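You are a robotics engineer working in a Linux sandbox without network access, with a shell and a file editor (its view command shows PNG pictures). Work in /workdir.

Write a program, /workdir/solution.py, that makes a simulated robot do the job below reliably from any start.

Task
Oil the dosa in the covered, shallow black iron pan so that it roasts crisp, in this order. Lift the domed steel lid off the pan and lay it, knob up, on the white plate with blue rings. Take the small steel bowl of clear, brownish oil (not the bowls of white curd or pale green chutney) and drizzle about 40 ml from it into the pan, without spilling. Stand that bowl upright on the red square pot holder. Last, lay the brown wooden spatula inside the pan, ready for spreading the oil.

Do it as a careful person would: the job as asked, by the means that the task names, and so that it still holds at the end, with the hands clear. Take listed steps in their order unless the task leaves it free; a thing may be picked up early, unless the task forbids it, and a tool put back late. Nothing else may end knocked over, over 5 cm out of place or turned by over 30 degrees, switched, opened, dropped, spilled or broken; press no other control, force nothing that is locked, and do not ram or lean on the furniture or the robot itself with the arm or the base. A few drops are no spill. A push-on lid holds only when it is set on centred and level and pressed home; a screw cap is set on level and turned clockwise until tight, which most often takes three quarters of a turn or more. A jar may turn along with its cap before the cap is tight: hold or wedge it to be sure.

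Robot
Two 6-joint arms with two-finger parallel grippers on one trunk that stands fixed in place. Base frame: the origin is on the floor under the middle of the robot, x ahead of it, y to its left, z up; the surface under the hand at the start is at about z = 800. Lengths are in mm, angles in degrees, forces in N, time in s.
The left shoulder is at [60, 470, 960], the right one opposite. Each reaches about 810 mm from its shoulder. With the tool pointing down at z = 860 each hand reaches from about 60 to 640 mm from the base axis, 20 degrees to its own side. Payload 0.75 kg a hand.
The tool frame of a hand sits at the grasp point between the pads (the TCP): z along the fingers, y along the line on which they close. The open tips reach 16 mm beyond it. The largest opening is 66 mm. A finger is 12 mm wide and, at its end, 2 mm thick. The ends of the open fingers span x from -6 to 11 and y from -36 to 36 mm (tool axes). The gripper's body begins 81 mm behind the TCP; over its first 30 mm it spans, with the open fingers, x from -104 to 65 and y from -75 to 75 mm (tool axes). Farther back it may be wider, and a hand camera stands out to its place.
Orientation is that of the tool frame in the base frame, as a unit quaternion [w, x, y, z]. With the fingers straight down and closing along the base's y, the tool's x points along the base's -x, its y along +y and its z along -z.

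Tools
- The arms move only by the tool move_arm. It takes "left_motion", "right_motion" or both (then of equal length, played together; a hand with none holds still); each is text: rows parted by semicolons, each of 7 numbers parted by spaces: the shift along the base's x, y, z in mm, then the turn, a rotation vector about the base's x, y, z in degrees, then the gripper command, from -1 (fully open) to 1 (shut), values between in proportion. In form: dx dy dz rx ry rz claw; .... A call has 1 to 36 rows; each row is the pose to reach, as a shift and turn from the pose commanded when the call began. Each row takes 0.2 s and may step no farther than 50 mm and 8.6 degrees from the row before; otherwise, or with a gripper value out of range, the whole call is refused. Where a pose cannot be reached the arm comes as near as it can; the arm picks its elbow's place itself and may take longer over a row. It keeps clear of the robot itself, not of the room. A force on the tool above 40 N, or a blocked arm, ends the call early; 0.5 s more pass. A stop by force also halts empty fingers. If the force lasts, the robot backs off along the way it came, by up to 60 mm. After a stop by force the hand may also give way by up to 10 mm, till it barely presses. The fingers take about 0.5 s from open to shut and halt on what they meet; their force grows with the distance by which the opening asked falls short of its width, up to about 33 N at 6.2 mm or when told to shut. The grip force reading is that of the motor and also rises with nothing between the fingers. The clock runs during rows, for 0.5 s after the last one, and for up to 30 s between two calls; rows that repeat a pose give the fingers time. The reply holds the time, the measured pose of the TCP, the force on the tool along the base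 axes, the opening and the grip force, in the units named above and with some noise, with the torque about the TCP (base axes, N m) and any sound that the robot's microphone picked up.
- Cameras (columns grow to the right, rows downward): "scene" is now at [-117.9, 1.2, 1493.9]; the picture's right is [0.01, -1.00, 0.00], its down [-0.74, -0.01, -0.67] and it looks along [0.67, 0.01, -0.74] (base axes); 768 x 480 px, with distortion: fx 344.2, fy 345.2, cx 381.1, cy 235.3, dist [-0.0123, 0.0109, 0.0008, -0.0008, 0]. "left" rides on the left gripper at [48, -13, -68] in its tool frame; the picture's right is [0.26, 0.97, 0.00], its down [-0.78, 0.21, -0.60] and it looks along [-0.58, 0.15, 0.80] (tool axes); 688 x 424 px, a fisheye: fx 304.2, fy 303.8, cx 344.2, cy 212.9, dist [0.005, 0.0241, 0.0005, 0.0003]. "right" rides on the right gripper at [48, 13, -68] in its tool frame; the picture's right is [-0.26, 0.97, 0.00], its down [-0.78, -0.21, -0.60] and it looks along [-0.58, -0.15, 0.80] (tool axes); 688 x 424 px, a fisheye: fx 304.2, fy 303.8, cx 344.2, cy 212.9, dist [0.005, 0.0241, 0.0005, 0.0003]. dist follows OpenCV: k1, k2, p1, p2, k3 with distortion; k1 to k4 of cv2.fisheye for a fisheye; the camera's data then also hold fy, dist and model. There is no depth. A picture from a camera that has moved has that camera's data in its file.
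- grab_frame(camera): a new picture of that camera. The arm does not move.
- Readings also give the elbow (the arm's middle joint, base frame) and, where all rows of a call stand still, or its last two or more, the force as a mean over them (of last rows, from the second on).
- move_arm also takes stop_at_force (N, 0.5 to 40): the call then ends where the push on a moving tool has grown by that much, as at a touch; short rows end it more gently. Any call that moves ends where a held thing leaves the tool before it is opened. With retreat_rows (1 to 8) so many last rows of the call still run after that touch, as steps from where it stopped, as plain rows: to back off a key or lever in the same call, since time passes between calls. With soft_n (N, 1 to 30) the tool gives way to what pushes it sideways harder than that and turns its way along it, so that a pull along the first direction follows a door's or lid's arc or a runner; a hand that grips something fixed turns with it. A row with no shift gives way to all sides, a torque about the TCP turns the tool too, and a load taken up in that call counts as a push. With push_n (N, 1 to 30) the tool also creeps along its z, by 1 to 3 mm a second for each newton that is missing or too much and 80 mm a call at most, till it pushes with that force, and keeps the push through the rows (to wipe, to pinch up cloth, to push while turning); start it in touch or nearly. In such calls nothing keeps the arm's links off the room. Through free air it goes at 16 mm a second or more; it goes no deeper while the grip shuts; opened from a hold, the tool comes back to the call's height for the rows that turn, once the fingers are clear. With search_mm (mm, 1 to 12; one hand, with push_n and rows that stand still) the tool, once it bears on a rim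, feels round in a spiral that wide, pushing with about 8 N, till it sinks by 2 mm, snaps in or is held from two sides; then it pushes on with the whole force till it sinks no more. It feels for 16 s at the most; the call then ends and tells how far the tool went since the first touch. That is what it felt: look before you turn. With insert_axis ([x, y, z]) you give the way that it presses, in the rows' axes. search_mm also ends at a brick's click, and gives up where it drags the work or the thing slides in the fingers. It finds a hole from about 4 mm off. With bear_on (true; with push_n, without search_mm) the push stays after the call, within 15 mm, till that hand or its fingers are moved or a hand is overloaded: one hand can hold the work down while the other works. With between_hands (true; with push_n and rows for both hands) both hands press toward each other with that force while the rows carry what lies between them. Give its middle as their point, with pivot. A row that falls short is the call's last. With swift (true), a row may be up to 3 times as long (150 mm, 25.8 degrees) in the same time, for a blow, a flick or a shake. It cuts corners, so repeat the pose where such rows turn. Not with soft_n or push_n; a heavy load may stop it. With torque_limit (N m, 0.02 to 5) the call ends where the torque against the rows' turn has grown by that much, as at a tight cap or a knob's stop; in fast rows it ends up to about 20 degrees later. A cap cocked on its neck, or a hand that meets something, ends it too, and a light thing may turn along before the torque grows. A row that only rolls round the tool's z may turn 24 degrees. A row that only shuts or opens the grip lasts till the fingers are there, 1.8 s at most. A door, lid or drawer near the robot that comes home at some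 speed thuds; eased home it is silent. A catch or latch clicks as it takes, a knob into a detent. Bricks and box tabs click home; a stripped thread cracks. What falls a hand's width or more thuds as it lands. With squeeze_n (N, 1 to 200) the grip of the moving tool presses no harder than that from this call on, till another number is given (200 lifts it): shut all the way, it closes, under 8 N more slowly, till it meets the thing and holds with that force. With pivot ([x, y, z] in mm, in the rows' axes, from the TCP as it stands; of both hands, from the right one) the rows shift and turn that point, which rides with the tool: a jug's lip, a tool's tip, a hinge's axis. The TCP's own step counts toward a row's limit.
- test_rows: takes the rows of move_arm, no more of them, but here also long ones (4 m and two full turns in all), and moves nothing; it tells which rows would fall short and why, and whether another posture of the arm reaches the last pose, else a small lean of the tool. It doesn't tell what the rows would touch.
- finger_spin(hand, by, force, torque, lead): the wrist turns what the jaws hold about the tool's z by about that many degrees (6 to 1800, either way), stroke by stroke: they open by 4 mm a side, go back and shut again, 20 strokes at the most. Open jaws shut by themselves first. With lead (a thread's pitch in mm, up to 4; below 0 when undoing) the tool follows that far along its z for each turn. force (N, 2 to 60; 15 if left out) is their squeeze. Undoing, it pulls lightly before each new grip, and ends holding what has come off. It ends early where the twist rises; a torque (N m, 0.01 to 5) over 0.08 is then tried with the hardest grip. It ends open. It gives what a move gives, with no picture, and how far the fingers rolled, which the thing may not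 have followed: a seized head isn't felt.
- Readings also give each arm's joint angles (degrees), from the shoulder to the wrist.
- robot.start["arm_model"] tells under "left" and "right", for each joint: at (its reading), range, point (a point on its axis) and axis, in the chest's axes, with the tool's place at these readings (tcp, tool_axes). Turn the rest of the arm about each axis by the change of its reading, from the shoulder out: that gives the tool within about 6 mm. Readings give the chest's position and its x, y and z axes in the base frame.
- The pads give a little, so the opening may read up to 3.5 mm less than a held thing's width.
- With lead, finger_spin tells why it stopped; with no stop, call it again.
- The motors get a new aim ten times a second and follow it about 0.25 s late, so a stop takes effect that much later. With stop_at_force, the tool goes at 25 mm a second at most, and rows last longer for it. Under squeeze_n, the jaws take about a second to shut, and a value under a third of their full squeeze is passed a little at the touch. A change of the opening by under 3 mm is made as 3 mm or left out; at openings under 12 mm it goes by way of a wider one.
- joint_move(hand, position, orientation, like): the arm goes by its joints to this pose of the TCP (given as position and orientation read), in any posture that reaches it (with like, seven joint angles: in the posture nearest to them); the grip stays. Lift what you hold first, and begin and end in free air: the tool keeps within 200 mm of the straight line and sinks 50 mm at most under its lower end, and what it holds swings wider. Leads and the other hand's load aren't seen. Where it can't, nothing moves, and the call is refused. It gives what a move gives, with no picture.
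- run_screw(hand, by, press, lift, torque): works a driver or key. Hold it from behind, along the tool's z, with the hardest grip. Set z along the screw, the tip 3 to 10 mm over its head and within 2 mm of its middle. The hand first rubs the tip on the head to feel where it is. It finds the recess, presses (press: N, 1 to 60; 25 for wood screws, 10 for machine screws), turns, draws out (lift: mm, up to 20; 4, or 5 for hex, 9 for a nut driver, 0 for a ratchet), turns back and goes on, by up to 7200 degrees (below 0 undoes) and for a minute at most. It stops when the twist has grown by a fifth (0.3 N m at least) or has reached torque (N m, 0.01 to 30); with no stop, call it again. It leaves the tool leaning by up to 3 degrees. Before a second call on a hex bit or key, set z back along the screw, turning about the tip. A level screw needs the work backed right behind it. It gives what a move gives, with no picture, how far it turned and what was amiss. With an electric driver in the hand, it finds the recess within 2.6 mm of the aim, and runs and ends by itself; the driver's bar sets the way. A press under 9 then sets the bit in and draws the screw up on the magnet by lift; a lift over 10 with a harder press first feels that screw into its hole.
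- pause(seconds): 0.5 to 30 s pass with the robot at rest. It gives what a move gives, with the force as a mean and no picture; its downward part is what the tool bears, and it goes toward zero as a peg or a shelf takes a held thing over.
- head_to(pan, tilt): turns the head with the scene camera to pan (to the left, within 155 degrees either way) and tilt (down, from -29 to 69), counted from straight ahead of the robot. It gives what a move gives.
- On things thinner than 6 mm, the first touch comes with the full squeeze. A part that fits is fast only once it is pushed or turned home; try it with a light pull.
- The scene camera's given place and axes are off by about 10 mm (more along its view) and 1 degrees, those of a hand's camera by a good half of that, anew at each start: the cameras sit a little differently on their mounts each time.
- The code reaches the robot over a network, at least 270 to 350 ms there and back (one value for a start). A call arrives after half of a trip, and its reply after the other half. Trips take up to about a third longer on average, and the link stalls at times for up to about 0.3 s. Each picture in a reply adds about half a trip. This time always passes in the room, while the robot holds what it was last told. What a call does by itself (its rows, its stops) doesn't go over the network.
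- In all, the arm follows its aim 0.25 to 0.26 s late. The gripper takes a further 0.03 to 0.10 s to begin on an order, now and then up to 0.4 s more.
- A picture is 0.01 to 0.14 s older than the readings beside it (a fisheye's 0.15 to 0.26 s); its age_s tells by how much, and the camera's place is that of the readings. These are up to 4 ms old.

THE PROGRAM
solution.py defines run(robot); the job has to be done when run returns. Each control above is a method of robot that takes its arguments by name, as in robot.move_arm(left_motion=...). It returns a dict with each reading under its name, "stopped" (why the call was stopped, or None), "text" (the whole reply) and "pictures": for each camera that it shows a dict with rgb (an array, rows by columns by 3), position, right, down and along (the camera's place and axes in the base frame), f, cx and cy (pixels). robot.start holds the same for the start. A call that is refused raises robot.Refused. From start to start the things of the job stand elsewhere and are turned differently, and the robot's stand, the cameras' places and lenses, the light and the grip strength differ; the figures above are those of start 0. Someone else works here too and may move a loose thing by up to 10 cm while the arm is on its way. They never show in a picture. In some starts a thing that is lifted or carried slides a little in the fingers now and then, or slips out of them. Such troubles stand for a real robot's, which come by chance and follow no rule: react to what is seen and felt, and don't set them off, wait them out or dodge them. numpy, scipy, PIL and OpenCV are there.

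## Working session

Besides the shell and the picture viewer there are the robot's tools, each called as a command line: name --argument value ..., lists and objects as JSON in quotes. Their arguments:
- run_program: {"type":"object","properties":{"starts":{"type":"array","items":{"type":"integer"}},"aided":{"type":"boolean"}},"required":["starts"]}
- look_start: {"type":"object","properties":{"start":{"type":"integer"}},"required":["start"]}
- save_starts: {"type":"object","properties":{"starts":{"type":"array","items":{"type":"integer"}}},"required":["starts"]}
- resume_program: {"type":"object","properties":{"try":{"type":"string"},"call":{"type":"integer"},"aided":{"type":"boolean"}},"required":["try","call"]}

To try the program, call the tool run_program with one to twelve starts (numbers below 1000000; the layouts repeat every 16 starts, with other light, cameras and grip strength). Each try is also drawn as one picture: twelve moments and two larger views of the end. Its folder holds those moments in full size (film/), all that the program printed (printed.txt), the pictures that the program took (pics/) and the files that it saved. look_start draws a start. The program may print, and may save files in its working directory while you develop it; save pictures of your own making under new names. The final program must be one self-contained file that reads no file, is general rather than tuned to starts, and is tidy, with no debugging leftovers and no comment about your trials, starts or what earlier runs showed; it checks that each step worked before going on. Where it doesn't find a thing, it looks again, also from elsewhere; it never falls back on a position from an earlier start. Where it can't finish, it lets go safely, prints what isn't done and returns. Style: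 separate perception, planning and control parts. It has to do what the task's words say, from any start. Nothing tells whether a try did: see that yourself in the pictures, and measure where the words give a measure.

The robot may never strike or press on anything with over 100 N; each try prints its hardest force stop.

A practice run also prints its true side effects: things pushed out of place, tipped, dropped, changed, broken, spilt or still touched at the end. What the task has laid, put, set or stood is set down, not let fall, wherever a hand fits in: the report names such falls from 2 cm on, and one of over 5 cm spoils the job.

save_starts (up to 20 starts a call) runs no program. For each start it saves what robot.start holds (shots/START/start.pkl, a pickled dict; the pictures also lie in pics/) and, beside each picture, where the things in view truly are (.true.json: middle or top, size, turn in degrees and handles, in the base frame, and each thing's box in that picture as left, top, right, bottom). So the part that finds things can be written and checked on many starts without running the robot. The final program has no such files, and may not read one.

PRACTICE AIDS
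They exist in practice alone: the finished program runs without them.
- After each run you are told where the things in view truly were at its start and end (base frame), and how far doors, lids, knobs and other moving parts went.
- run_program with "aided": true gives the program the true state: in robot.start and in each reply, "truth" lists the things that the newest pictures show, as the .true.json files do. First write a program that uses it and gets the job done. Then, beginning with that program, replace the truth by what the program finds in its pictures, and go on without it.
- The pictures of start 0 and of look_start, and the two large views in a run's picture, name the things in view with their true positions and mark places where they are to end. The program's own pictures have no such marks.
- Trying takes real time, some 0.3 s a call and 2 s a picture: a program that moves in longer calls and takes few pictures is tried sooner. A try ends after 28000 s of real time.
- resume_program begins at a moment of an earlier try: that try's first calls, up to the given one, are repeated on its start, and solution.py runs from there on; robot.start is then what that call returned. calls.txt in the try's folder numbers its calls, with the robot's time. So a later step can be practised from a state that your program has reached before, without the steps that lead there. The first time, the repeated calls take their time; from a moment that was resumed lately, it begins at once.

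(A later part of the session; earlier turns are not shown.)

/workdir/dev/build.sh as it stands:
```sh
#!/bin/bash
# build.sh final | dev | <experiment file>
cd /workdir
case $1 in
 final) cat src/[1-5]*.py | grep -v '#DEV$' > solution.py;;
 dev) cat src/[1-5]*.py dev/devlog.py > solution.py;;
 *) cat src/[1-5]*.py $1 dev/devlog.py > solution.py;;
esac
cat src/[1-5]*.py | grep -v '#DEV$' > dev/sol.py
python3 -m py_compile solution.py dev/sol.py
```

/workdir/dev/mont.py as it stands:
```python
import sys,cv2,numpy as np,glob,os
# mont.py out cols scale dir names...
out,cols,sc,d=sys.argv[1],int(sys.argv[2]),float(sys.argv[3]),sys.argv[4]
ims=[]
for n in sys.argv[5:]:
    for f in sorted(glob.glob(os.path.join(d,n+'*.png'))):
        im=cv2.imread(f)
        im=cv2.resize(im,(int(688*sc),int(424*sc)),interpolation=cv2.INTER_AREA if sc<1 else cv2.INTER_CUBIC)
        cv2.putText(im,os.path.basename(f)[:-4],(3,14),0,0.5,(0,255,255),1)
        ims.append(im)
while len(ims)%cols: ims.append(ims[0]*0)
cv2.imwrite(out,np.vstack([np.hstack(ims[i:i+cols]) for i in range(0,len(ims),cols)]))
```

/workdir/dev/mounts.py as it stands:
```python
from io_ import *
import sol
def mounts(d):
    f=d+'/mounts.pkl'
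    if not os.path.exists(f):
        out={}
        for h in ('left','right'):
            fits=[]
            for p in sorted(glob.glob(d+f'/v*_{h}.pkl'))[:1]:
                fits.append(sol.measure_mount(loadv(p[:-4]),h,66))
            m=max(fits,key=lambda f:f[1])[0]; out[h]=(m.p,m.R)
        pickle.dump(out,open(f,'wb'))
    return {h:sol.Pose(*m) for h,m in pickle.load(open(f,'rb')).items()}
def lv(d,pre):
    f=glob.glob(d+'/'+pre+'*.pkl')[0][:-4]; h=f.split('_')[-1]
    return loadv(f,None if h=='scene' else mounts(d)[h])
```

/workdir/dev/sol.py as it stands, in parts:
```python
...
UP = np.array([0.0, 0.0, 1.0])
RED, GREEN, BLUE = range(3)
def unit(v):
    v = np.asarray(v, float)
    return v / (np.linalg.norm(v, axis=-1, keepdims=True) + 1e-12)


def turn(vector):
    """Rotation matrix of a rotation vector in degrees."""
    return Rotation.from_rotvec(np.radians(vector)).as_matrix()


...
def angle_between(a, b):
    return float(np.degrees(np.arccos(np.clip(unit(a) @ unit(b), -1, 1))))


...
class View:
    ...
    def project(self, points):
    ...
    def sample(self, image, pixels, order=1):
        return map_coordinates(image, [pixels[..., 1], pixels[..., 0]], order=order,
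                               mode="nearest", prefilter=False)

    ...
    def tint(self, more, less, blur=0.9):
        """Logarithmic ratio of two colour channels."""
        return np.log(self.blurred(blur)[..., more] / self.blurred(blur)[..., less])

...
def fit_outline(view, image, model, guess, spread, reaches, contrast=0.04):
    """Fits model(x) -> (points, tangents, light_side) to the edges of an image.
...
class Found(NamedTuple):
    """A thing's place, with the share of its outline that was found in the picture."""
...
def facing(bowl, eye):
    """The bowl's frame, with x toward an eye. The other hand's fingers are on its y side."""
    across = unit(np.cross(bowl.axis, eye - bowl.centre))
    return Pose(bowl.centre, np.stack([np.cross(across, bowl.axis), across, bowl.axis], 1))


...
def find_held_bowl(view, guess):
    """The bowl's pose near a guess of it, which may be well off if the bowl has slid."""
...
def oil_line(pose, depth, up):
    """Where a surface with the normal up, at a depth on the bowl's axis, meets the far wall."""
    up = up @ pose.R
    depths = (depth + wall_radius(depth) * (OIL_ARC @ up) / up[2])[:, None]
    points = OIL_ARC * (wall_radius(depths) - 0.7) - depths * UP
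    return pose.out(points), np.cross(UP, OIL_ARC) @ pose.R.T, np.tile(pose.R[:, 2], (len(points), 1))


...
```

View /tmp/a.png

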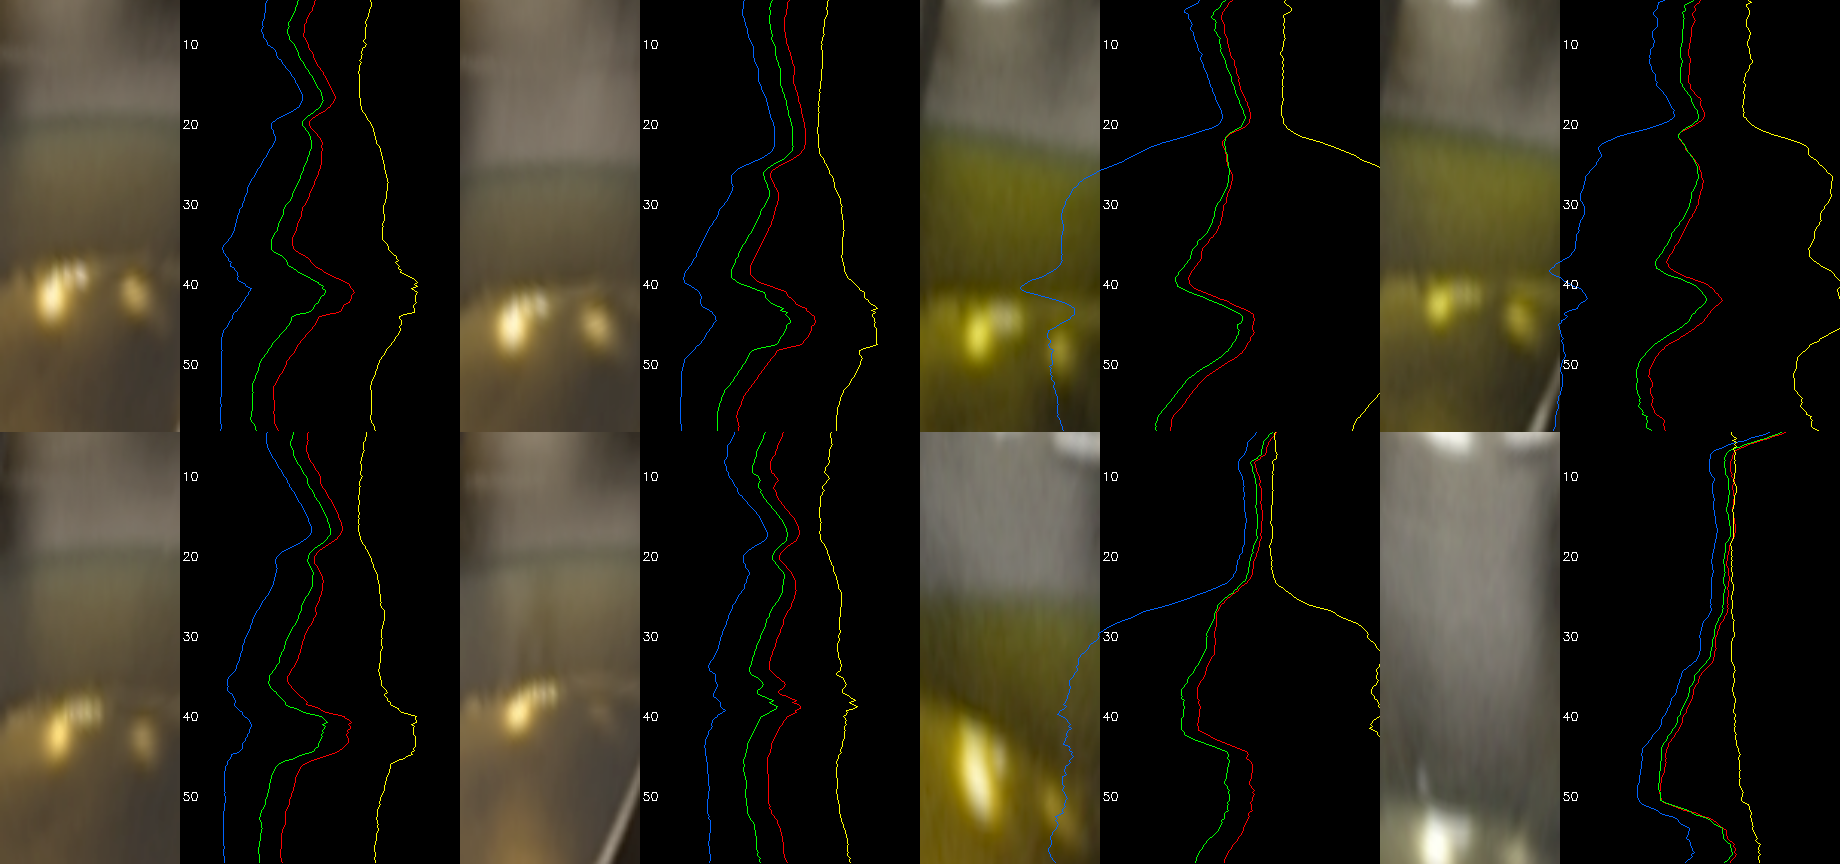

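```bash
cd /workdir && cat >> src/2c_oil.py <<'E'
class Oil(NamedTuple):
    """The oil's surface: its depth under the middle of the rim, and its normal."""
    depth: float
    up: np.ndarray
    support: float


def find_oil(view, bowl):
    """The line under which the far wall turns darker and yellower."""
    pose, shade, yellowness = facing(bowl, view.pose.p), view.shade(), view.tint(GREEN, BLUE)

    def up(slope):
        return turn(slope * unit(pose.R[:, 0] * [1, 1, 0])) @ UP

    depths, guesses = np.arange(2, 52, 0.5), []
    for slope in np.arange(-6, 6.1, 1.5):
        pixels = view.project(np.array([oil_line(pose, depth, up(slope))[0] for depth in depths]))
        light, yellow = (np.median(view.sample(image, pixels), 1) for image in (shade, yellowness))
        drop = np.mean(np.tanh((view.sample(shade, np.roll(pixels, 2, 0))
                                - view.sample(shade, np.roll(pixels, -2, 0))) / 0.1), 1)
        tinged = np.roll(yellow, -12) - np.roll(yellow, 4)
        scores = (drop + np.tanh(tinged / 0.1))[10:-14]
        guesses.append((scores.max(), depths[10 + np.argmax(scores)], slope))
    _, depth, slope = max(guesses)
    x, support = fit_outline(view, shade, lambda x: oil_line(pose, depth + x[0], up(x[1])),
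                             [0, slope], np.array([5.0, 3.0]), (2, 1.5, 1.5), 0.025)
    return Oil(depth + x[0], up(x[1]), support)


E
sed -i 's/        light, yellow = (np.median(view.sample(image, pixels), 1) for image in (shade, yellowness))/        light, yellow = view.sample(shade, pixels), np.median(view.sample(yellowness, pixels), 1)/' src/2c_oil.py
python3 - <<'E'
p='/workdir/src/2c_oil.py'; s=open(p).read()
s=s.replace('''        drop = np.mean(np.tanh((view.sample(shade, np.roll(pixels, 2, 0))
                                - view.sample(shade, np.roll(pixels, -2, 0))) / 0.1), 1)
''','''        drop = np.mean(np.tanh((np.roll(light, 2, 0) - np.roll(light, -2, 0)) / 0.1), 1)
''')
open(p,'w').write(s)
E
bash dev/build.sh dev; cd dev; cat > t27.py <<'E'
from mounts import *
from sol import *
import sys
SETS=[('011_start24',('v058','v059','v061','v063','v065','v068','v076','v085','v094','v102')),('010_start21',('v057','v059')),('010_start24',('v055','v057')),('011_start19',('v059','v060','v062','v064','v066','v068','v107'))]
for d,ps in SETS:
  for p in ps:
    v=lv('/workdir/runs/'+d,p); t=v.truth['steel oil bowl']
    f=find_held_bowl(v,Found(np.array(t['centre'])+[0,0,40],UP,0)); o=find_oil(v,f)
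    print(d,p,f.axis[:2]*57.3,'%.2f'%f.support,'depth %.2f'%o.depth,o.up[:2]*57.3,'%.2f'%o.support,'tilt %.1f'%angle_between(f.axis,o.up),t['tilt'])
E
time python3 t27.py
```

```text
011_start24 v058 [-2.8  2.6] 0.87 depth 18.10 [-0.2 -0. ] 0.90 tilt 3.7 2
011_start24 v059 [-2.8  2.6] 0.85 depth 18.15 [-0.2 -0. ] 0.91 tilt 3.7 2
011_start24 v061 [-3.4 -1. ] 0.85 depth 18.04 [-0.4 -0.1] 0.93 tilt 3.2 5
011_start24 v063 [-0.   2.9] 0.88 depth 18.16 [-0.4 -0.1] 1.00 tilt 2.9 2
011_start24 v065 [-5.3  5.9] 0.83 depth 18.13 [-0.8 -0. ] 0.96 tilt 7.4 4
011_start24 v068 [-2.7  2.6] 0.86 depth 18.13 [-0.6 -0.1] 0.95 tilt 3.4 2
011_start24 v076 [-2.4  2.4] 0.86 depth 18.17 [-0.3 -0. ] 0.94 tilt 3.2 2
011_start24 v085 [-3.4  1.7] 0.89 depth 18.93 [-0.5 -0.1] 0.92 tilt 3.4 3
011_start24 v094 [-3.2  1.3] 0.87 depth 21.46 [-0.4 -0. ] 0.94 tilt 3.2 3
011_start24 v102 [-1.9  1.3] 0.89 depth 24.28 [-0.6 -0.1] 0.98 tilt 1.8 2
010_start21 v057 [ 0.8 -1.4] 0.82 depth 20.36 [ 3.9 -0.1] 0.98 tilt 3.3 4
010_start21 v059 [ 0.8 -1. ] 0.82 depth 19.55 [ 3.8 -0.1] 1.00 tilt 3.2 4
010_start24 v055 [-2.3  3.8] 0.77 depth 18.37 [-0.8  0. ] 0.84 tilt 4.0 1
010_start24 v057 [-3.1  3.1] 0.80 depth 18.43 [-1.1  0. ] 0.83 tilt 3.7 1
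011_start19 v059 [9.5 5.9] 0.75 depth 24.31 [0.4 0.2] 1.00 tilt 10.8 12
011_start19 v060 [10.3  6.3] 0.72 depth 24.37 [0.6 0.3] 1.00 tilt 11.6 12
011_start19 v062 [14.   3.5] 0.79 depth 24.20 [0.2 0.1] 0.95 tilt 14.3 14
011_start19 v064 [6.5 5.7] 0.71 depth 23.89 [2.5 1.1] 1.00 tilt 6.1 7
011_start19 v066 [6.9 3.9] 0.73 depth 24.00 [1.3 0.4] 1.00 tilt 6.7 7
011_start19 v068 [13.7  0.6] 0.78 depth 24.37 [0.8 0.4] 0.95 tilt 13.0 14
011_start19 v107 [ 6.6 -0.5] 0.86 depth 42.05 [3.6 1.3] 0.67 tilt 3.6 7
real	0m50.388s
user	0m48.998s
sys	0m1.576s
```

```bash
cd /workdir
for s in 24 19 16; do grep -v 'pic\|mount\|dosa' runs/011_start$s/log.txt | sed -n '8,32p' | grep -n 'located\|sighted\|homing\|move l' | cut -c1-100 | sed -n '1,14p;19,22p'; grep STATE runs/011_start$s/log.txt | python3 -c "
import sys,re,numpy as np
from scipy.spatial.transform import Rotation as R
for l in sys.stdin:
    m=re.findall(r'\[\[.*?\]\]',l); print([np.degrees(R.from_matrix(eval(x)).as_rotvec()).round(1) for x in m[1:]])"; done; rm -f /tmp/g/*; for s in 16 18 19 24; do f=$(ls runs/011_start$s/v02*_scene.png runs/011_start$s/v03*_scene.png| head -1); python3 -c "
import cv2
im=cv2.imread('$f')[140:352,60:404]; cv2.imwrite('/tmp/g/h$s.png',im)"; done; python3 dev/mont.py /tmp/m.png 2 1 /tmp/g h
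```

```text
1:located plate <[371.5 300.9 823. ] tilt [-0.1  0.1] sup 1.00 yaw 0>
2:located lid <[391.7 -10.1 824. ] tilt [0.1 0.1] sup 0.98 yaw 0>
3:  #12 move l 11 t 31.8 [319.8, 352.3, 1021.3] hd -45.3 lean 14.5 yz -0.2 F [-0.1, 1.2, 5.2] w 66.0
4:sighted plate <[393.9 305.8 826.9] tilt [-0.3  6.3] sup 0.82 yaw 0>
5:  #14 move l 13 t 36.5 [363.6, 31.1, 996.8] hd -55.7 lean 20.6 yz -3.1 F [-10.5, 14.2, -5.8] w 66.
6:  #16 move l 8 t 39.9 [392.5, -4.6, 920.7] hd -55.0 lean 18.4 yz -1.8 F [-11.8, 16.4, -2.0] w 66.0
7:homing lid's knob <[396.7  -5.7 883.1] tilt [ 0.7 -0.6] sup 0.80 yaw 0>
8:  #18 move l 8 t 43.2 [397.6, -4.3, 882.9] hd -54.7 lean 18.5 yz -1.6 F [0.6, -2.4, 6.5] w 66.0 0.
9:  #19 move l 3 t 45.2 [396.9, -4.6, 881.3] hd -54.8 lean 18.3 yz -1.9 F [-2.1, 0.7, 4.9] w 30.4 30
10:  #20 move l 7 t 47.5 [397.6, -4.0, 904.6] hd -54.5 lean 17.5 yz -1.7 F [0.5, -0.7, -11.1] w 30.4
11:  #21 move l 3 t 48.9 [398.0, -4.3, 914.0] hd -54.5 lean 18.3 yz -1.8 F [12.4, -17.3, -5.4] w 30.
12:  #22 move l 25 t 54.7 [365.4, 326.3, 928.2] hd -45.8 lean 21.3 yz -5.5 F [13.1, -4.6, -1.9] w 30
13:  #23 move l 4 t 56.3 [391.7, 327.2, 912.3] hd -45.5 lean 20.6 yz -4.5 F [-10.8, 2.1, -1.4] w 30.
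14:  #25 move l 6 t 58.8 [392.9, 326.6, 886.7] hd -45.8 lean 20.7 yz -4.2 F [0.1, -1.7, 8.0] w 30.1 
19:  #30 move l 3 t 65.8 [394.4, 326.2, 876.9] hd -45.6 lean 21.5 yz -4.1 F [-5.0, 3.4, 22.6] w 29.7
20:  #31 move l 2 t 67.1 [394.2, 326.3, 877.2] hd -45.6 lean 21.3 yz -4.1 F [-7.4, 0.5, 6.7] w 29.5 
21:  #32 move l 3 t 68.7 [392.7, 321.8, 879.5] hd -45.7 lean 21.3 yz -4.3 F [-8.8, -2.4, 12.3] w 64.
22:  #33 move l 10 t 71.5 [394.3, 327.5, 993.0] hd -45.2 lean 20.5 yz -4.2 F [0.5, -0.8, -8.9] w 65.
[array([1.8, 2.9, 0. ]), array([6.3, 0.3, 0. ])]
1:located plate <[391.8 335.5 823. ] tilt [-0.3 -0.2] sup 1.00 yaw 0>
2:located lid <[404.4  13.5 824. ] tilt [-0.1 -0.1] sup 1.00 yaw 0>
3:  #12 move l 10 t 31.5 [336.7, 383.0, 1021.7] hd -41.2 lean 14.6 yz -0.2 F [0.3, 1.5, 6.0] w 65.9 
4:sighted plate <[389.  315.4 829.7] tilt [-1.3  1.9] sup 1.00 yaw 0>
5:  #14 move l 13 t 36.2 [375.0, 55.6, 997.5] hd -53.1 lean 17.0 yz -0.3 F [-9.4, 14.2, -2.3] w 65.9
6:  #16 move l 9 t 39.9 [398.3, -1.0, 916.5] hd -54.2 lean 17.6 yz -1.7 F [-11.2, 17.2, -1.1] w 65.9
7:homing lid's knob <[398.2  -5.4 880.6] tilt [ 0.6 -0.6] sup 0.78 yaw 0>
8:  #18 move l 8 t 43.2 [398.7, -6.2, 881.8] hd -54.5 lean 18.0 yz -1.5 F [2.0, -2.4, 5.4] w 65.9 0.
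9:  #19 move l 3 t 45.3 [397.2, -4.7, 877.9] hd -54.9 lean 17.5 yz -1.7 F [-2.6, 4.6, 6.0] w 29.8 33
10:  #20 move l 7 t 47.5 [397.9, -6.5, 902.5] hd -55.1 lean 17.3 yz -1.8 F [1.3, -3.5, -10.5] w 29.8
11:  #21 move l 3 t 49.0 [397.5, -5.9, 911.9] hd -55.1 lean 17.9 yz -1.8 F [14.4, -19.3, -5.1] w 29.
12:  #22 move l 25 t 54.8 [358.8, 322.1, 932.9] hd -40.8 lean 18.1 yz -1.0 F [11.5, -6.1, -4.1] w 29
13:  #23 move l 4 t 56.5 [382.3, 322.5, 914.8] hd -41.0 lean 17.0 yz -1.0 F [-10.8, 4.2, -1.3] w 29.
14:  #25 move l 6 t 59.0 [384.7, 323.0, 888.7] hd -41.0 lean 16.8 yz -0.7 F [0.2, -0.4, 5.2] w 29.8 
19:  #30 move l 3 t 66.1 [385.0, 321.8, 875.4] hd -41.1 lean 17.5 yz -0.7 F [-2.6, 0.8, 16.7] w 29.7
20:  #31 move l 3 t 67.6 [385.9, 321.3, 875.3] hd -41.2 lean 17.8 yz -0.6 F [-5.2, 1.9, 21.3] w 29.7
21:  #32 move l 2 t 68.8 [385.7, 321.4, 875.4] hd -41.2 lean 17.8 yz -0.6 F [-6.4, 2.1, 6.9] w 29.7 
22:  #33 move l 3 t 70.4 [385.3, 321.9, 873.8] hd -41.3 lean 17.5 yz -0.5 F [-1.3, -0.1, 4.1] w 65.7
[array([3.7, 3.3, 0. ]), array([1.9, 1.3, 0. ])]
1:located plate <[418.  351.9 823. ] tilt [0.  0.2] sup 1.00 yaw 0>
2:located lid <[432.6  37.5 824. ] tilt [0.1 0.2] sup 0.99 yaw 0>
3:  #12 move l 9 t 31.6 [359.9, 394.6, 1021.7] hd -36.9 lean 14.3 yz -0.3 F [-7.9, 2.8, -3.0] w 65.9
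4:sighted plate <[428.4 376.1 822.7] tilt [ 0.7 -0.4] sup 1.00 yaw 0>
5:  #14 move l 13 t 36.3 [400.9, 76.2, 996.1] hd -49.5 lean 14.2 yz 0.2 F [-12.6, 14.7, -6.2] w 65.9
6:  #16 move l 9 t 39.8 [450.5, 55.0, 914.0] hd -46.7 lean 14.1 yz 0.3 F [-15.7, 15.7, -0.4] w 65.9 
7:homing lid's knob <[451.7  50.  876.4] tilt [ 0.7 -0.5] sup 0.87 yaw 0>
8:  #18 move l 8 t 43.1 [452.6, 48.4, 877.5] hd -47.1 lean 14.4 yz 0.5 F [3.3, -4.0, 6.0] w 65.9 0.1
9:  #19 move l 2 t 44.3 [452.1, 49.4, 876.4] hd -47.2 lean 14.2 yz 0.9 F [8.6, -9.0, 2.3] w 65.9 0.0
10:  #20 move l 3 t 46.2 [452.1, 49.6, 876.3] hd -47.2 lean 14.2 yz 0.9 F [9.4, -8.5, 2.3] w 30.7 26
11:  #21 move l 7 t 48.4 [450.5, 50.5, 897.0] hd -47.1 lean 13.3 yz 0.9 F [-0.9, 1.1, -11.2] w 30.7 
12:  #22 move l 3 t 49.8 [452.6, 48.1, 908.8] hd -47.1 lean 14.0 yz 0.7 F [-1.2, 0.3, -11.3] w 30.7 
13:  #23 move l 25 t 55.6 [406.2, 373.3, 930.1] hd -36.9 lean 15.2 yz -1.1 F [15.1, -4.5, -3.5] w 30
14:  #24 move l 4 t 57.2 [427.1, 375.1, 911.2] hd -36.9 lean 14.2 yz -0.7 F [-13.1, 2.2, -2.0] w 30.
19:  #30 move l 3 t 65.4 [429.5, 374.4, 875.6] hd -37.1 lean 15.0 yz -0.2 F [0.3, -0.4, 13.8] w 30.5
20:  #31 move l 3 t 66.8 [430.0, 374.3, 875.0] hd -37.0 lean 15.4 yz -0.1 F [-3.1, 1.3, 18.7] w 30.2
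21:  #32 move l 3 t 68.3 [430.6, 374.2, 874.0] hd -36.7 lean 15.5 yz 0.1 F [-8.6, 2.3, 18.2] w 30.0 
22:  #33 move l 2 t 69.5 [430.4, 374.1, 874.0] hd -36.7 lean 15.3 yz 0.1 F [-6.2, -0.6, 4.0] w 30.0 
```

View /tmp/m.png

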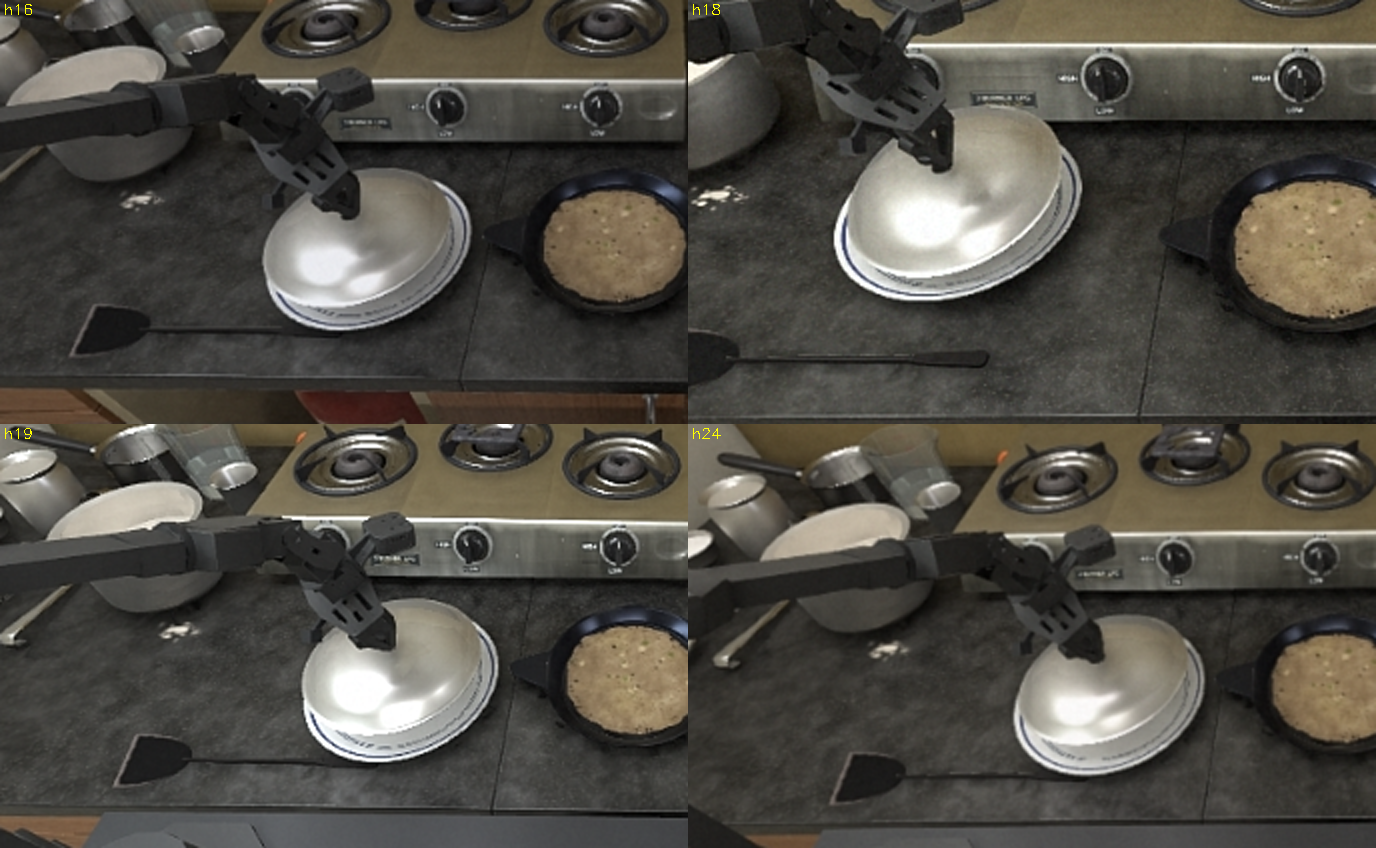

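```bash
cd /workdir; wc -l src/*.py dev/*.py; cat src/1_geometry.py src/2a_fit.py
```

```text
   199 src/1_geometry.py
   158 src/2a_fit.py
   206 src/2b_things.py
   101 src/2c_oil.py
    67 src/3a_arm.py
    65 src/3b_poses.py
   169 src/4_control.py
   140 src/5_job.py
    90 dev/base.py
    42 dev/devlog.py
    30 dev/e1.py
     6 dev/e10.py
    13 dev/e2.py
    18 dev/e3.py
    46 dev/e4.py
    16 dev/e5.py
    21 dev/e6.py
    36 dev/e7.py
    16 dev/e8.py
    29 dev/e9.py
    31 dev/io_.py
    12 dev/mont.py
    16 dev/mounts.py
  1098 dev/sol.py
     8 dev/t1.py
    17 dev/t10.py
    12 dev/t11.py
    20 dev/t12.py
    11 dev/t13.py
    15 dev/t14.py
    15 dev/t15.py
    10 dev/t16.py
    14 dev/t2.py
    11 dev/t20.py
    20 dev/t21.py
    20 dev/t22.py
    15 dev/t23.py
    53 dev/t24.py
    43 dev/t25.py
    18 dev/t26.py
     9 dev/t27.py
    20 dev/t3.py
    48 dev/t4.py
    25 dev/t5.py
    15 dev/t6.py
    13 dev/t7.py
     9 dev/t8.py
    17 dev/t9.py
    16 dev/t_hyst.py
    20 dev/t_ik.py
    20 dev/unwrap.py
  3139 total
"""Oil the dosa: lid onto the plate, 40 ml of oil into the pan, bowl onto the pot holder,
spatula into the pan. Lengths are in mm, angles in degrees, places in the base frame."""
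import copy
from itertools import islice
from typing import Callable, NamedTuple

import cv2
import numpy as np
from scipy.ndimage import map_coordinates, uniform_filter1d
from scipy.optimize import brentq, least_squares
from scipy.spatial.transform import Rotation

# --------------------------------------------------------------------------------------
# Geometry
# --------------------------------------------------------------------------------------
UP = np.array([0.0, 0.0, 1.0])
RED, GREEN, BLUE = range(3)


def unit(v):
    v = np.asarray(v, float)
    return v / (np.linalg.norm(v, axis=-1, keepdims=True) + 1e-12)


def turn(vector):
    """Rotation matrix of a rotation vector in degrees."""
    return Rotation.from_rotvec(np.radians(vector)).as_matrix()


def turn_vector(matrix):
    return np.degrees(Rotation.from_matrix(matrix).as_rotvec())


def angle_between(a, b):
    return float(np.degrees(np.arccos(np.clip(unit(a) @ unit(b), -1, 1))))


def toward(heading):
    """Level unit vector of a heading, counted from the base's x to the left."""
    return np.array([np.cos(np.radians(heading)), np.sin(np.radians(heading)), 0.0])


def swing(start, end):
    """The smallest rotation that takes one direction to another."""
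    return turn(unit(np.cross(start, end)) * angle_between(start, end))


def heading_of(v):
    return float(np.degrees(np.arctan2(v[1], v[0])))


def wrap(angle):
    return (angle + 180) % 360 - 180


def at_height(point, z):
    return np.array([point[0], point[1], z], float)


def tool_axes(heading, lean):
    """Fingers leaning from straight down toward a heading, closing along a level line."""
    return turn([0, 0, heading]) @ turn([0, -lean, 0]) @ np.diag([-1.0, 1.0, -1.0])


def ring(centre, radius, axis=UP, count=72):
    """Points of a circle and the outward direction at each."""
    axis = unit(axis)
    a = unit(np.cross([0.0, 1.0, 0.0], axis))
    t = np.linspace(0, 2 * np.pi, count, endpoint=False)[:, None]
    outward = np.cos(t) * a + np.sin(t) * np.cross(axis, a)
    return np.asarray(centre, float) + radius * outward, outward


class Pose(NamedTuple):
    """A frame: its origin and its axes as columns."""
    p: np.ndarray
    R: np.ndarray

    def out(self, local):
        return self.p + np.asarray(local, float) @ self.R.T

    def into(self, point):
        return (np.asarray(point, float) - self.p) @ self.R

    def shifted(self, by):
        return Pose(self.p + np.asarray(by, float), self.R)

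    def turned(self, vector, about):
        R = turn(vector)
        return Pose(about + R @ (self.p - about), R @ self.R)

    def then(self, other):
        return Pose(self.out(other.p), self.R @ other.R)

    def inverse(self):
        return Pose(-self.p @ self.R, self.R.T)


def square_axes(columns):
    u, _, vt = np.linalg.svd(np.array(columns, float).T)
    return u @ vt


class View:
    """A picture with its lens and its camera's pose; a hand's view also has the tool's pose."""

    def __init__(self, picture):
        self.rgb = np.asarray(picture["rgb"], np.float32)
        self.pose = Pose(np.array(picture["position"], float),
                         square_axes([picture["right"], picture["down"], picture["along"]]))
        self.focal = np.array([picture["f"], picture.get("fy", picture["f"])])
        self.middle = np.array([picture["cx"], picture["cy"]])
        self.dist = np.r_[np.ravel(picture.get("dist", [])), np.zeros(5)][:5]
        self.fisheye = picture.get("model") == "fisheye"
        self.tool = None
        self.blurs = {}
        self.hidden = np.zeros(self.rgb.shape[:2], bool)

    def seen_from(self, pose):
        other = copy.copy(self)
        other.pose = pose
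        return other

    def project(self, points):
        x, y, z = np.moveaxis(self.pose.into(points), -1, 0)
        k = self.dist
        if self.fisheye:
            r = np.hypot(x, y) + 1e-9
            t = np.arctan2(r, z)
            gain = t * np.polyval([k[3], k[2], k[1], k[0], 1], t * t) / r
            u, v = x * gain, y * gain
        else:
            a, b = x / np.maximum(z, 1e-3), y / np.maximum(z, 1e-3)
            r2 = np.minimum(a * a + b * b, 9.0)
            gain = np.polyval([k[4], k[1], k[0], 1], r2)
            u = a * gain + 2 * k[2] * a * b + k[3] * (r2 + 2 * a * a)
            v = b * gain + k[2] * (r2 + 2 * b * b) + 2 * k[3] * a * b
        return np.stack([u, v], -1) * self.focal + self.middle

    def rays(self, pixels):
        """Unit directions, in the base frame, in which pixels look."""
        pixels = np.asarray(pixels, float)
        aim = flat = (pixels - self.middle) / self.focal
        for _ in range(8):
            r = np.linalg.norm(flat, axis=-1, keepdims=True) + 1e-9
            local = (np.concatenate([flat * np.sin(r) / r, np.cos(r)], -1) if self.fisheye
                     else np.concatenate([flat, np.ones_like(r)], -1))
            flat = flat + aim - (self.project(self.pose.out(local)) - self.middle) / self.focal
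        return unit(local @ self.pose.R.T)

    def on_level(self, pixels, z):
        """Where pixels meet the level plane at a height."""
        rays = self.rays(pixels)
        return self.pose.p + rays * ((z - self.pose.p[2]) / np.minimum(rays[..., 2:], -1e-3))

    def colours(self, points):
        pixels = self.project(points)
        return np.stack([self.sample(self.rgb[..., k], pixels) for k in range(3)], -1)

    def sample(self, image, pixels, order=1):
        return map_coordinates(image, [pixels[..., 1], pixels[..., 0]], order=order,
                               mode="nearest", prefilter=False)

    def shows(self, pixels):
        """Which pixels lie in the picture and are not covered by the hand's own fingers."""
        rows, cols = self.hidden.shape
        u, v = np.round(np.moveaxis(np.clip(pixels, -9, 9999), -1, 0)).astype(int)
        inside = (u >= 2) & (u < cols - 2) & (v >= 2) & (v < rows - 2)
        return inside & ~self.hidden[np.clip(v, 0, rows - 1), np.clip(u, 0, cols - 1)]

    def blurred(self, blur):
        if blur not in self.blurs:
            self.blurs[blur] = cv2.GaussianBlur(self.rgb, (0, 0), blur) + 12
        return self.blurs[blur]

    def shade(self, blur=0.8):
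        """Logarithmic brightness, so that an edge's strength does not depend on exposure."""
        return np.log(self.blurred(blur) @ np.full(3, 1 / 3, np.float32))

    def tint(self, more, less, blur=0.9):
        """Logarithmic ratio of two colour channels."""
        return np.log(self.blurred(blur)[..., more] / self.blurred(blur)[..., less])

    def typical(self, image, points, share=0.5):
        """A quantile of an image over those points that the picture shows."""
        pixels = self.project(points)
        values = self.sample(image, pixels)[self.shows(pixels)]
        return float(np.quantile(values, share)) if values.size else np.nan

    def without(self, *bodies):
        """The same view with the convex hulls of some sets of points hidden."""
        other = copy.copy(self)
        mask = self.hidden.astype(np.uint8)
        for points in bodies:
            cv2.fillConvexPoly(mask, cv2.convexHull(self.project(points).astype(np.int32)), 1)
        other.hidden = mask > 0
        return other


# --------------------------------------------------------------------------------------
# Perception: fitting outlines to edges
# --------------------------------------------------------------------------------------
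def outline_pixels(view, points, tangents, light_side):
    """Pixels of an outline and its unit normals in the picture, pointing to the light side."""
    pixels = view.project(points)
    along = unit(view.project(points + 0.2 * tangents) - pixels)
    normals = np.stack([-along[..., 1], along[..., 0]], -1)
    side = np.sum((view.project(points + 0.2 * light_side) - pixels) * normals, -1)
    return pixels, normals * np.where(side < 0, -1, 1)[..., None]


def nearest_edges(view, image, pixels, normals, reach):
    """The steepest rise of the image within reach along each normal, and its steepness."""
    steps = np.arange(-reach - 1, reach + 1.01, 0.5)
    probes = pixels[:, None] + normals[:, None] * steps[None, :, None]
    profile = view.sample(image, probes)
    slope = (profile[:, 2:] - profile[:, :-2]) * view.shows(probes[:, 1:-1])
    steps = steps[1:-1]
    best = np.argmax((slope * (1 - 0.4 * (steps / (reach + 1)) ** 2))[:, 1:-1], 1) + 1
    rows = np.arange(len(best))
    before, peak, after = (slope[rows, best + k] for k in (-1, 0, 1))
    fine = np.clip(0.5 * (before - after) / np.minimum(before - 2 * peak + after, -1e-6), -1, 1)
    return pixels + normals * (steps[best] + 0.5 * fine)[:, None], peak


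def fit_outline(view, image, model, guess, spread, reaches, contrast=0.04):
    """Fits model(x) -> (points, tangents, light_side) to the edges of an image.

    spread is how far each parameter is expected to lie from zero. Returns the parameters
    and the share of the visible outline that lies on an edge."""
    x = np.array(guess, float)
    support = 0.0
    for reach in reaches:
        pixels, normals = outline_pixels(view, *model(x))
        edges, steepness = nearest_edges(view, image, pixels, normals, reach)
        visible = view.shows(pixels)
        weight = np.clip(steepness / contrast - 0.3, 0, 1) * visible

        def misfit(y):
            return np.sum((view.project(model(y)[0]) - edges) * normals, 1)

        for _ in range(3):
            w = weight / np.sqrt(1 + (misfit(x) / max(0.5, reach / 3)) ** 2)
            x = least_squares(lambda y: np.r_[w * misfit(y), y / spread], x, method="lm",
                              x_scale=spread, max_nfev=40).x
        support = np.sum(weight * (np.abs(misfit(x)) < 1.2)) / max(visible.sum(), 0.4 * len(edges))
    return x, float(support)


def shift_scores(view, image, outline, shifts, contrast=0.04):
    """For each shift of an outline, how much of it then lies on edges (at most 1)."""
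    points, tangents, light_side = outline
    normals = outline_pixels(view, points, tangents, light_side)[1]
    slope_v, slope_u = np.gradient(image)
    scores = []
    for chunk in np.array_split(shifts, 1 + len(shifts) // 4000):
        pixels = view.project(points[None] + chunk[:, None])
        rise = (view.sample(slope_u, pixels, 0) * normals[:, 0]
                + view.sample(slope_v, pixels, 0) * normals[:, 1])
        visible = view.shows(pixels)
        scores.append(np.sum(np.tanh(rise / contrast) * visible, 1)
                      / np.maximum(visible.sum(1), 0.7 * len(points)))
    return np.concatenate(scores)


def peaks(places, scores, count, apart):
    """Indices of the best-scoring places that lie apart from each other."""
    scores, found = np.array(scores, float), []
    while len(found) < count and np.isfinite(scores.max()):
        found.append(int(np.argmax(scores)))
        scores[np.linalg.norm(places - places[found[-1]], axis=1) < apart] = -np.inf
    return found


def shift_grid(reach, step, axes=np.eye(3)):
    """All shifts up to reach in steps of step along three axes (columns)."""
    lines = [s * np.arange(-round(r / s), round(r / s) + 1) for r, s in zip(reach, step)]
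    return np.stack(np.meshgrid(*lines), -1).reshape(-1, 3) @ axes.T


class Found(NamedTuple):
    """A thing's place, with the share of its outline that was found in the picture."""
    centre: np.ndarray
    axis: np.ndarray
    support: float
    yaw: float = 0.0

    @property
    def pose(self):
        return Pose(self.centre, swing(UP, self.axis) @ turn([0, 0, self.yaw]))


# --------------------------------------------------------------------------------------
# Perception: where a hand's camera sits, told by the fingers' edges in its picture
# --------------------------------------------------------------------------------------
FULL_OPENING = 66.0
STATED_MOUNT = {
    hand: Pose(np.array([47.6, 12.65 * s, -68.0]),
               square_axes([[-0.2562 * s, 0.9666, 0.0], [-0.7756, -0.2054 * s, -0.5969],
                            [-0.5769, -0.1533 * s, 0.8023]]))
    for hand, s in (("left", -1), ("right", 1))}
# Straight edges of one finger in tool axes, y counted outward from its gripping face.
FINGER_EDGES = (((8.2, 0, 16), (-1.8, 0, 16), 8),
                ((-1.8, 0, 16), (-23.6, 6.1, -45), 20),
                ((8.2, 1.9, 16), (13.8, 14.15, -12), 16))
FINGER_HULL = ((9, -1, 17), (-3, -1, 17), (9, 3, 17), (-25, 5, -45), (-37, 8, -75), (15, 16, -12),
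               (25, 0, -35), (25, 32, -35), (-25, 40, -45), (25, 40, -60), (13, 5, -75))


def on_finger(point, side, opening):
    return np.asarray(point, float) * [1, side, 1] + [0, side * opening / 2, 0]


def finger_outline(opening):
    points, tangents, light_side = [], [], []
    for side in (1, -1):
        for start, end, count in FINGER_EDGES:
            a, b = on_finger(start, side, opening), on_finger(end, side, opening)
            edge = a + np.linspace(0.12, 0.9, count)[:, None] * (b - a)
            points.append(edge)
            tangents.append(np.tile(unit(b - a), (count, 1)))
            light_side.append(unit(edge - on_finger((3, 4, -10), side, opening)))
    return np.vstack(points), np.vstack(tangents), np.vstack(light_side)


def finger_mask(view, mount, opening):
    """The pixels that a hand's own fingers and the lens's dark corners cover."""
    mask = np.zeros(view.hidden.shape, np.uint8)
    share = np.linspace(0, 1, 8)[:, None, None, None]
    for side in (1, -1):
        corners = on_finger(FINGER_HULL, side, opening)
        points = (corners[None, :, None] * share + corners[None, None] * (1 - share)).reshape(-1, 3)
        pixels = view.seen_from(mount).project(points)
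        cv2.fillConvexPoly(mask, cv2.convexHull(pixels.astype(np.int32)), 1)
    v, u = np.indices(mask.shape)
    return (mask > 0) | (np.hypot(u - view.middle[0], v - view.middle[1]) > 335)


def measure_mount(view, hand, opening):
    """The camera's true pose in the tool frame, and how well the fingers' edges fit it."""
    stated = STATED_MOUNT[hand]
    local = view.seen_from(stated)
    points, tangents, light_side = outline = finger_outline(opening)
    shifts = shift_grid([16, 16, 32], [0.8, 0.8, 2.0], stated.R)
    scores = shift_scores(local, view.shade(2.0), outline, shifts, 0.05)

    def model(x):
        R = turn(x[3:])
        return (points - stated.p + x[:3]) @ R.T + stated.p, tangents @ R.T, light_side @ R.T

    spread = np.array([9, 9, 9, 0.8, 0.8, 0.8])
    x, support = max((fit_outline(local, view.shade(), model, np.r_[shifts[i], 0, 0, 0], spread,
                                  (6, 3, 2, 1.5)) for i in peaks(shifts, scores, 4, 3.0)),
                     key=lambda fit: fit[1])
    return Pose(stated.p - x[:3], turn(x[3:]).T @ stated.R), support
```

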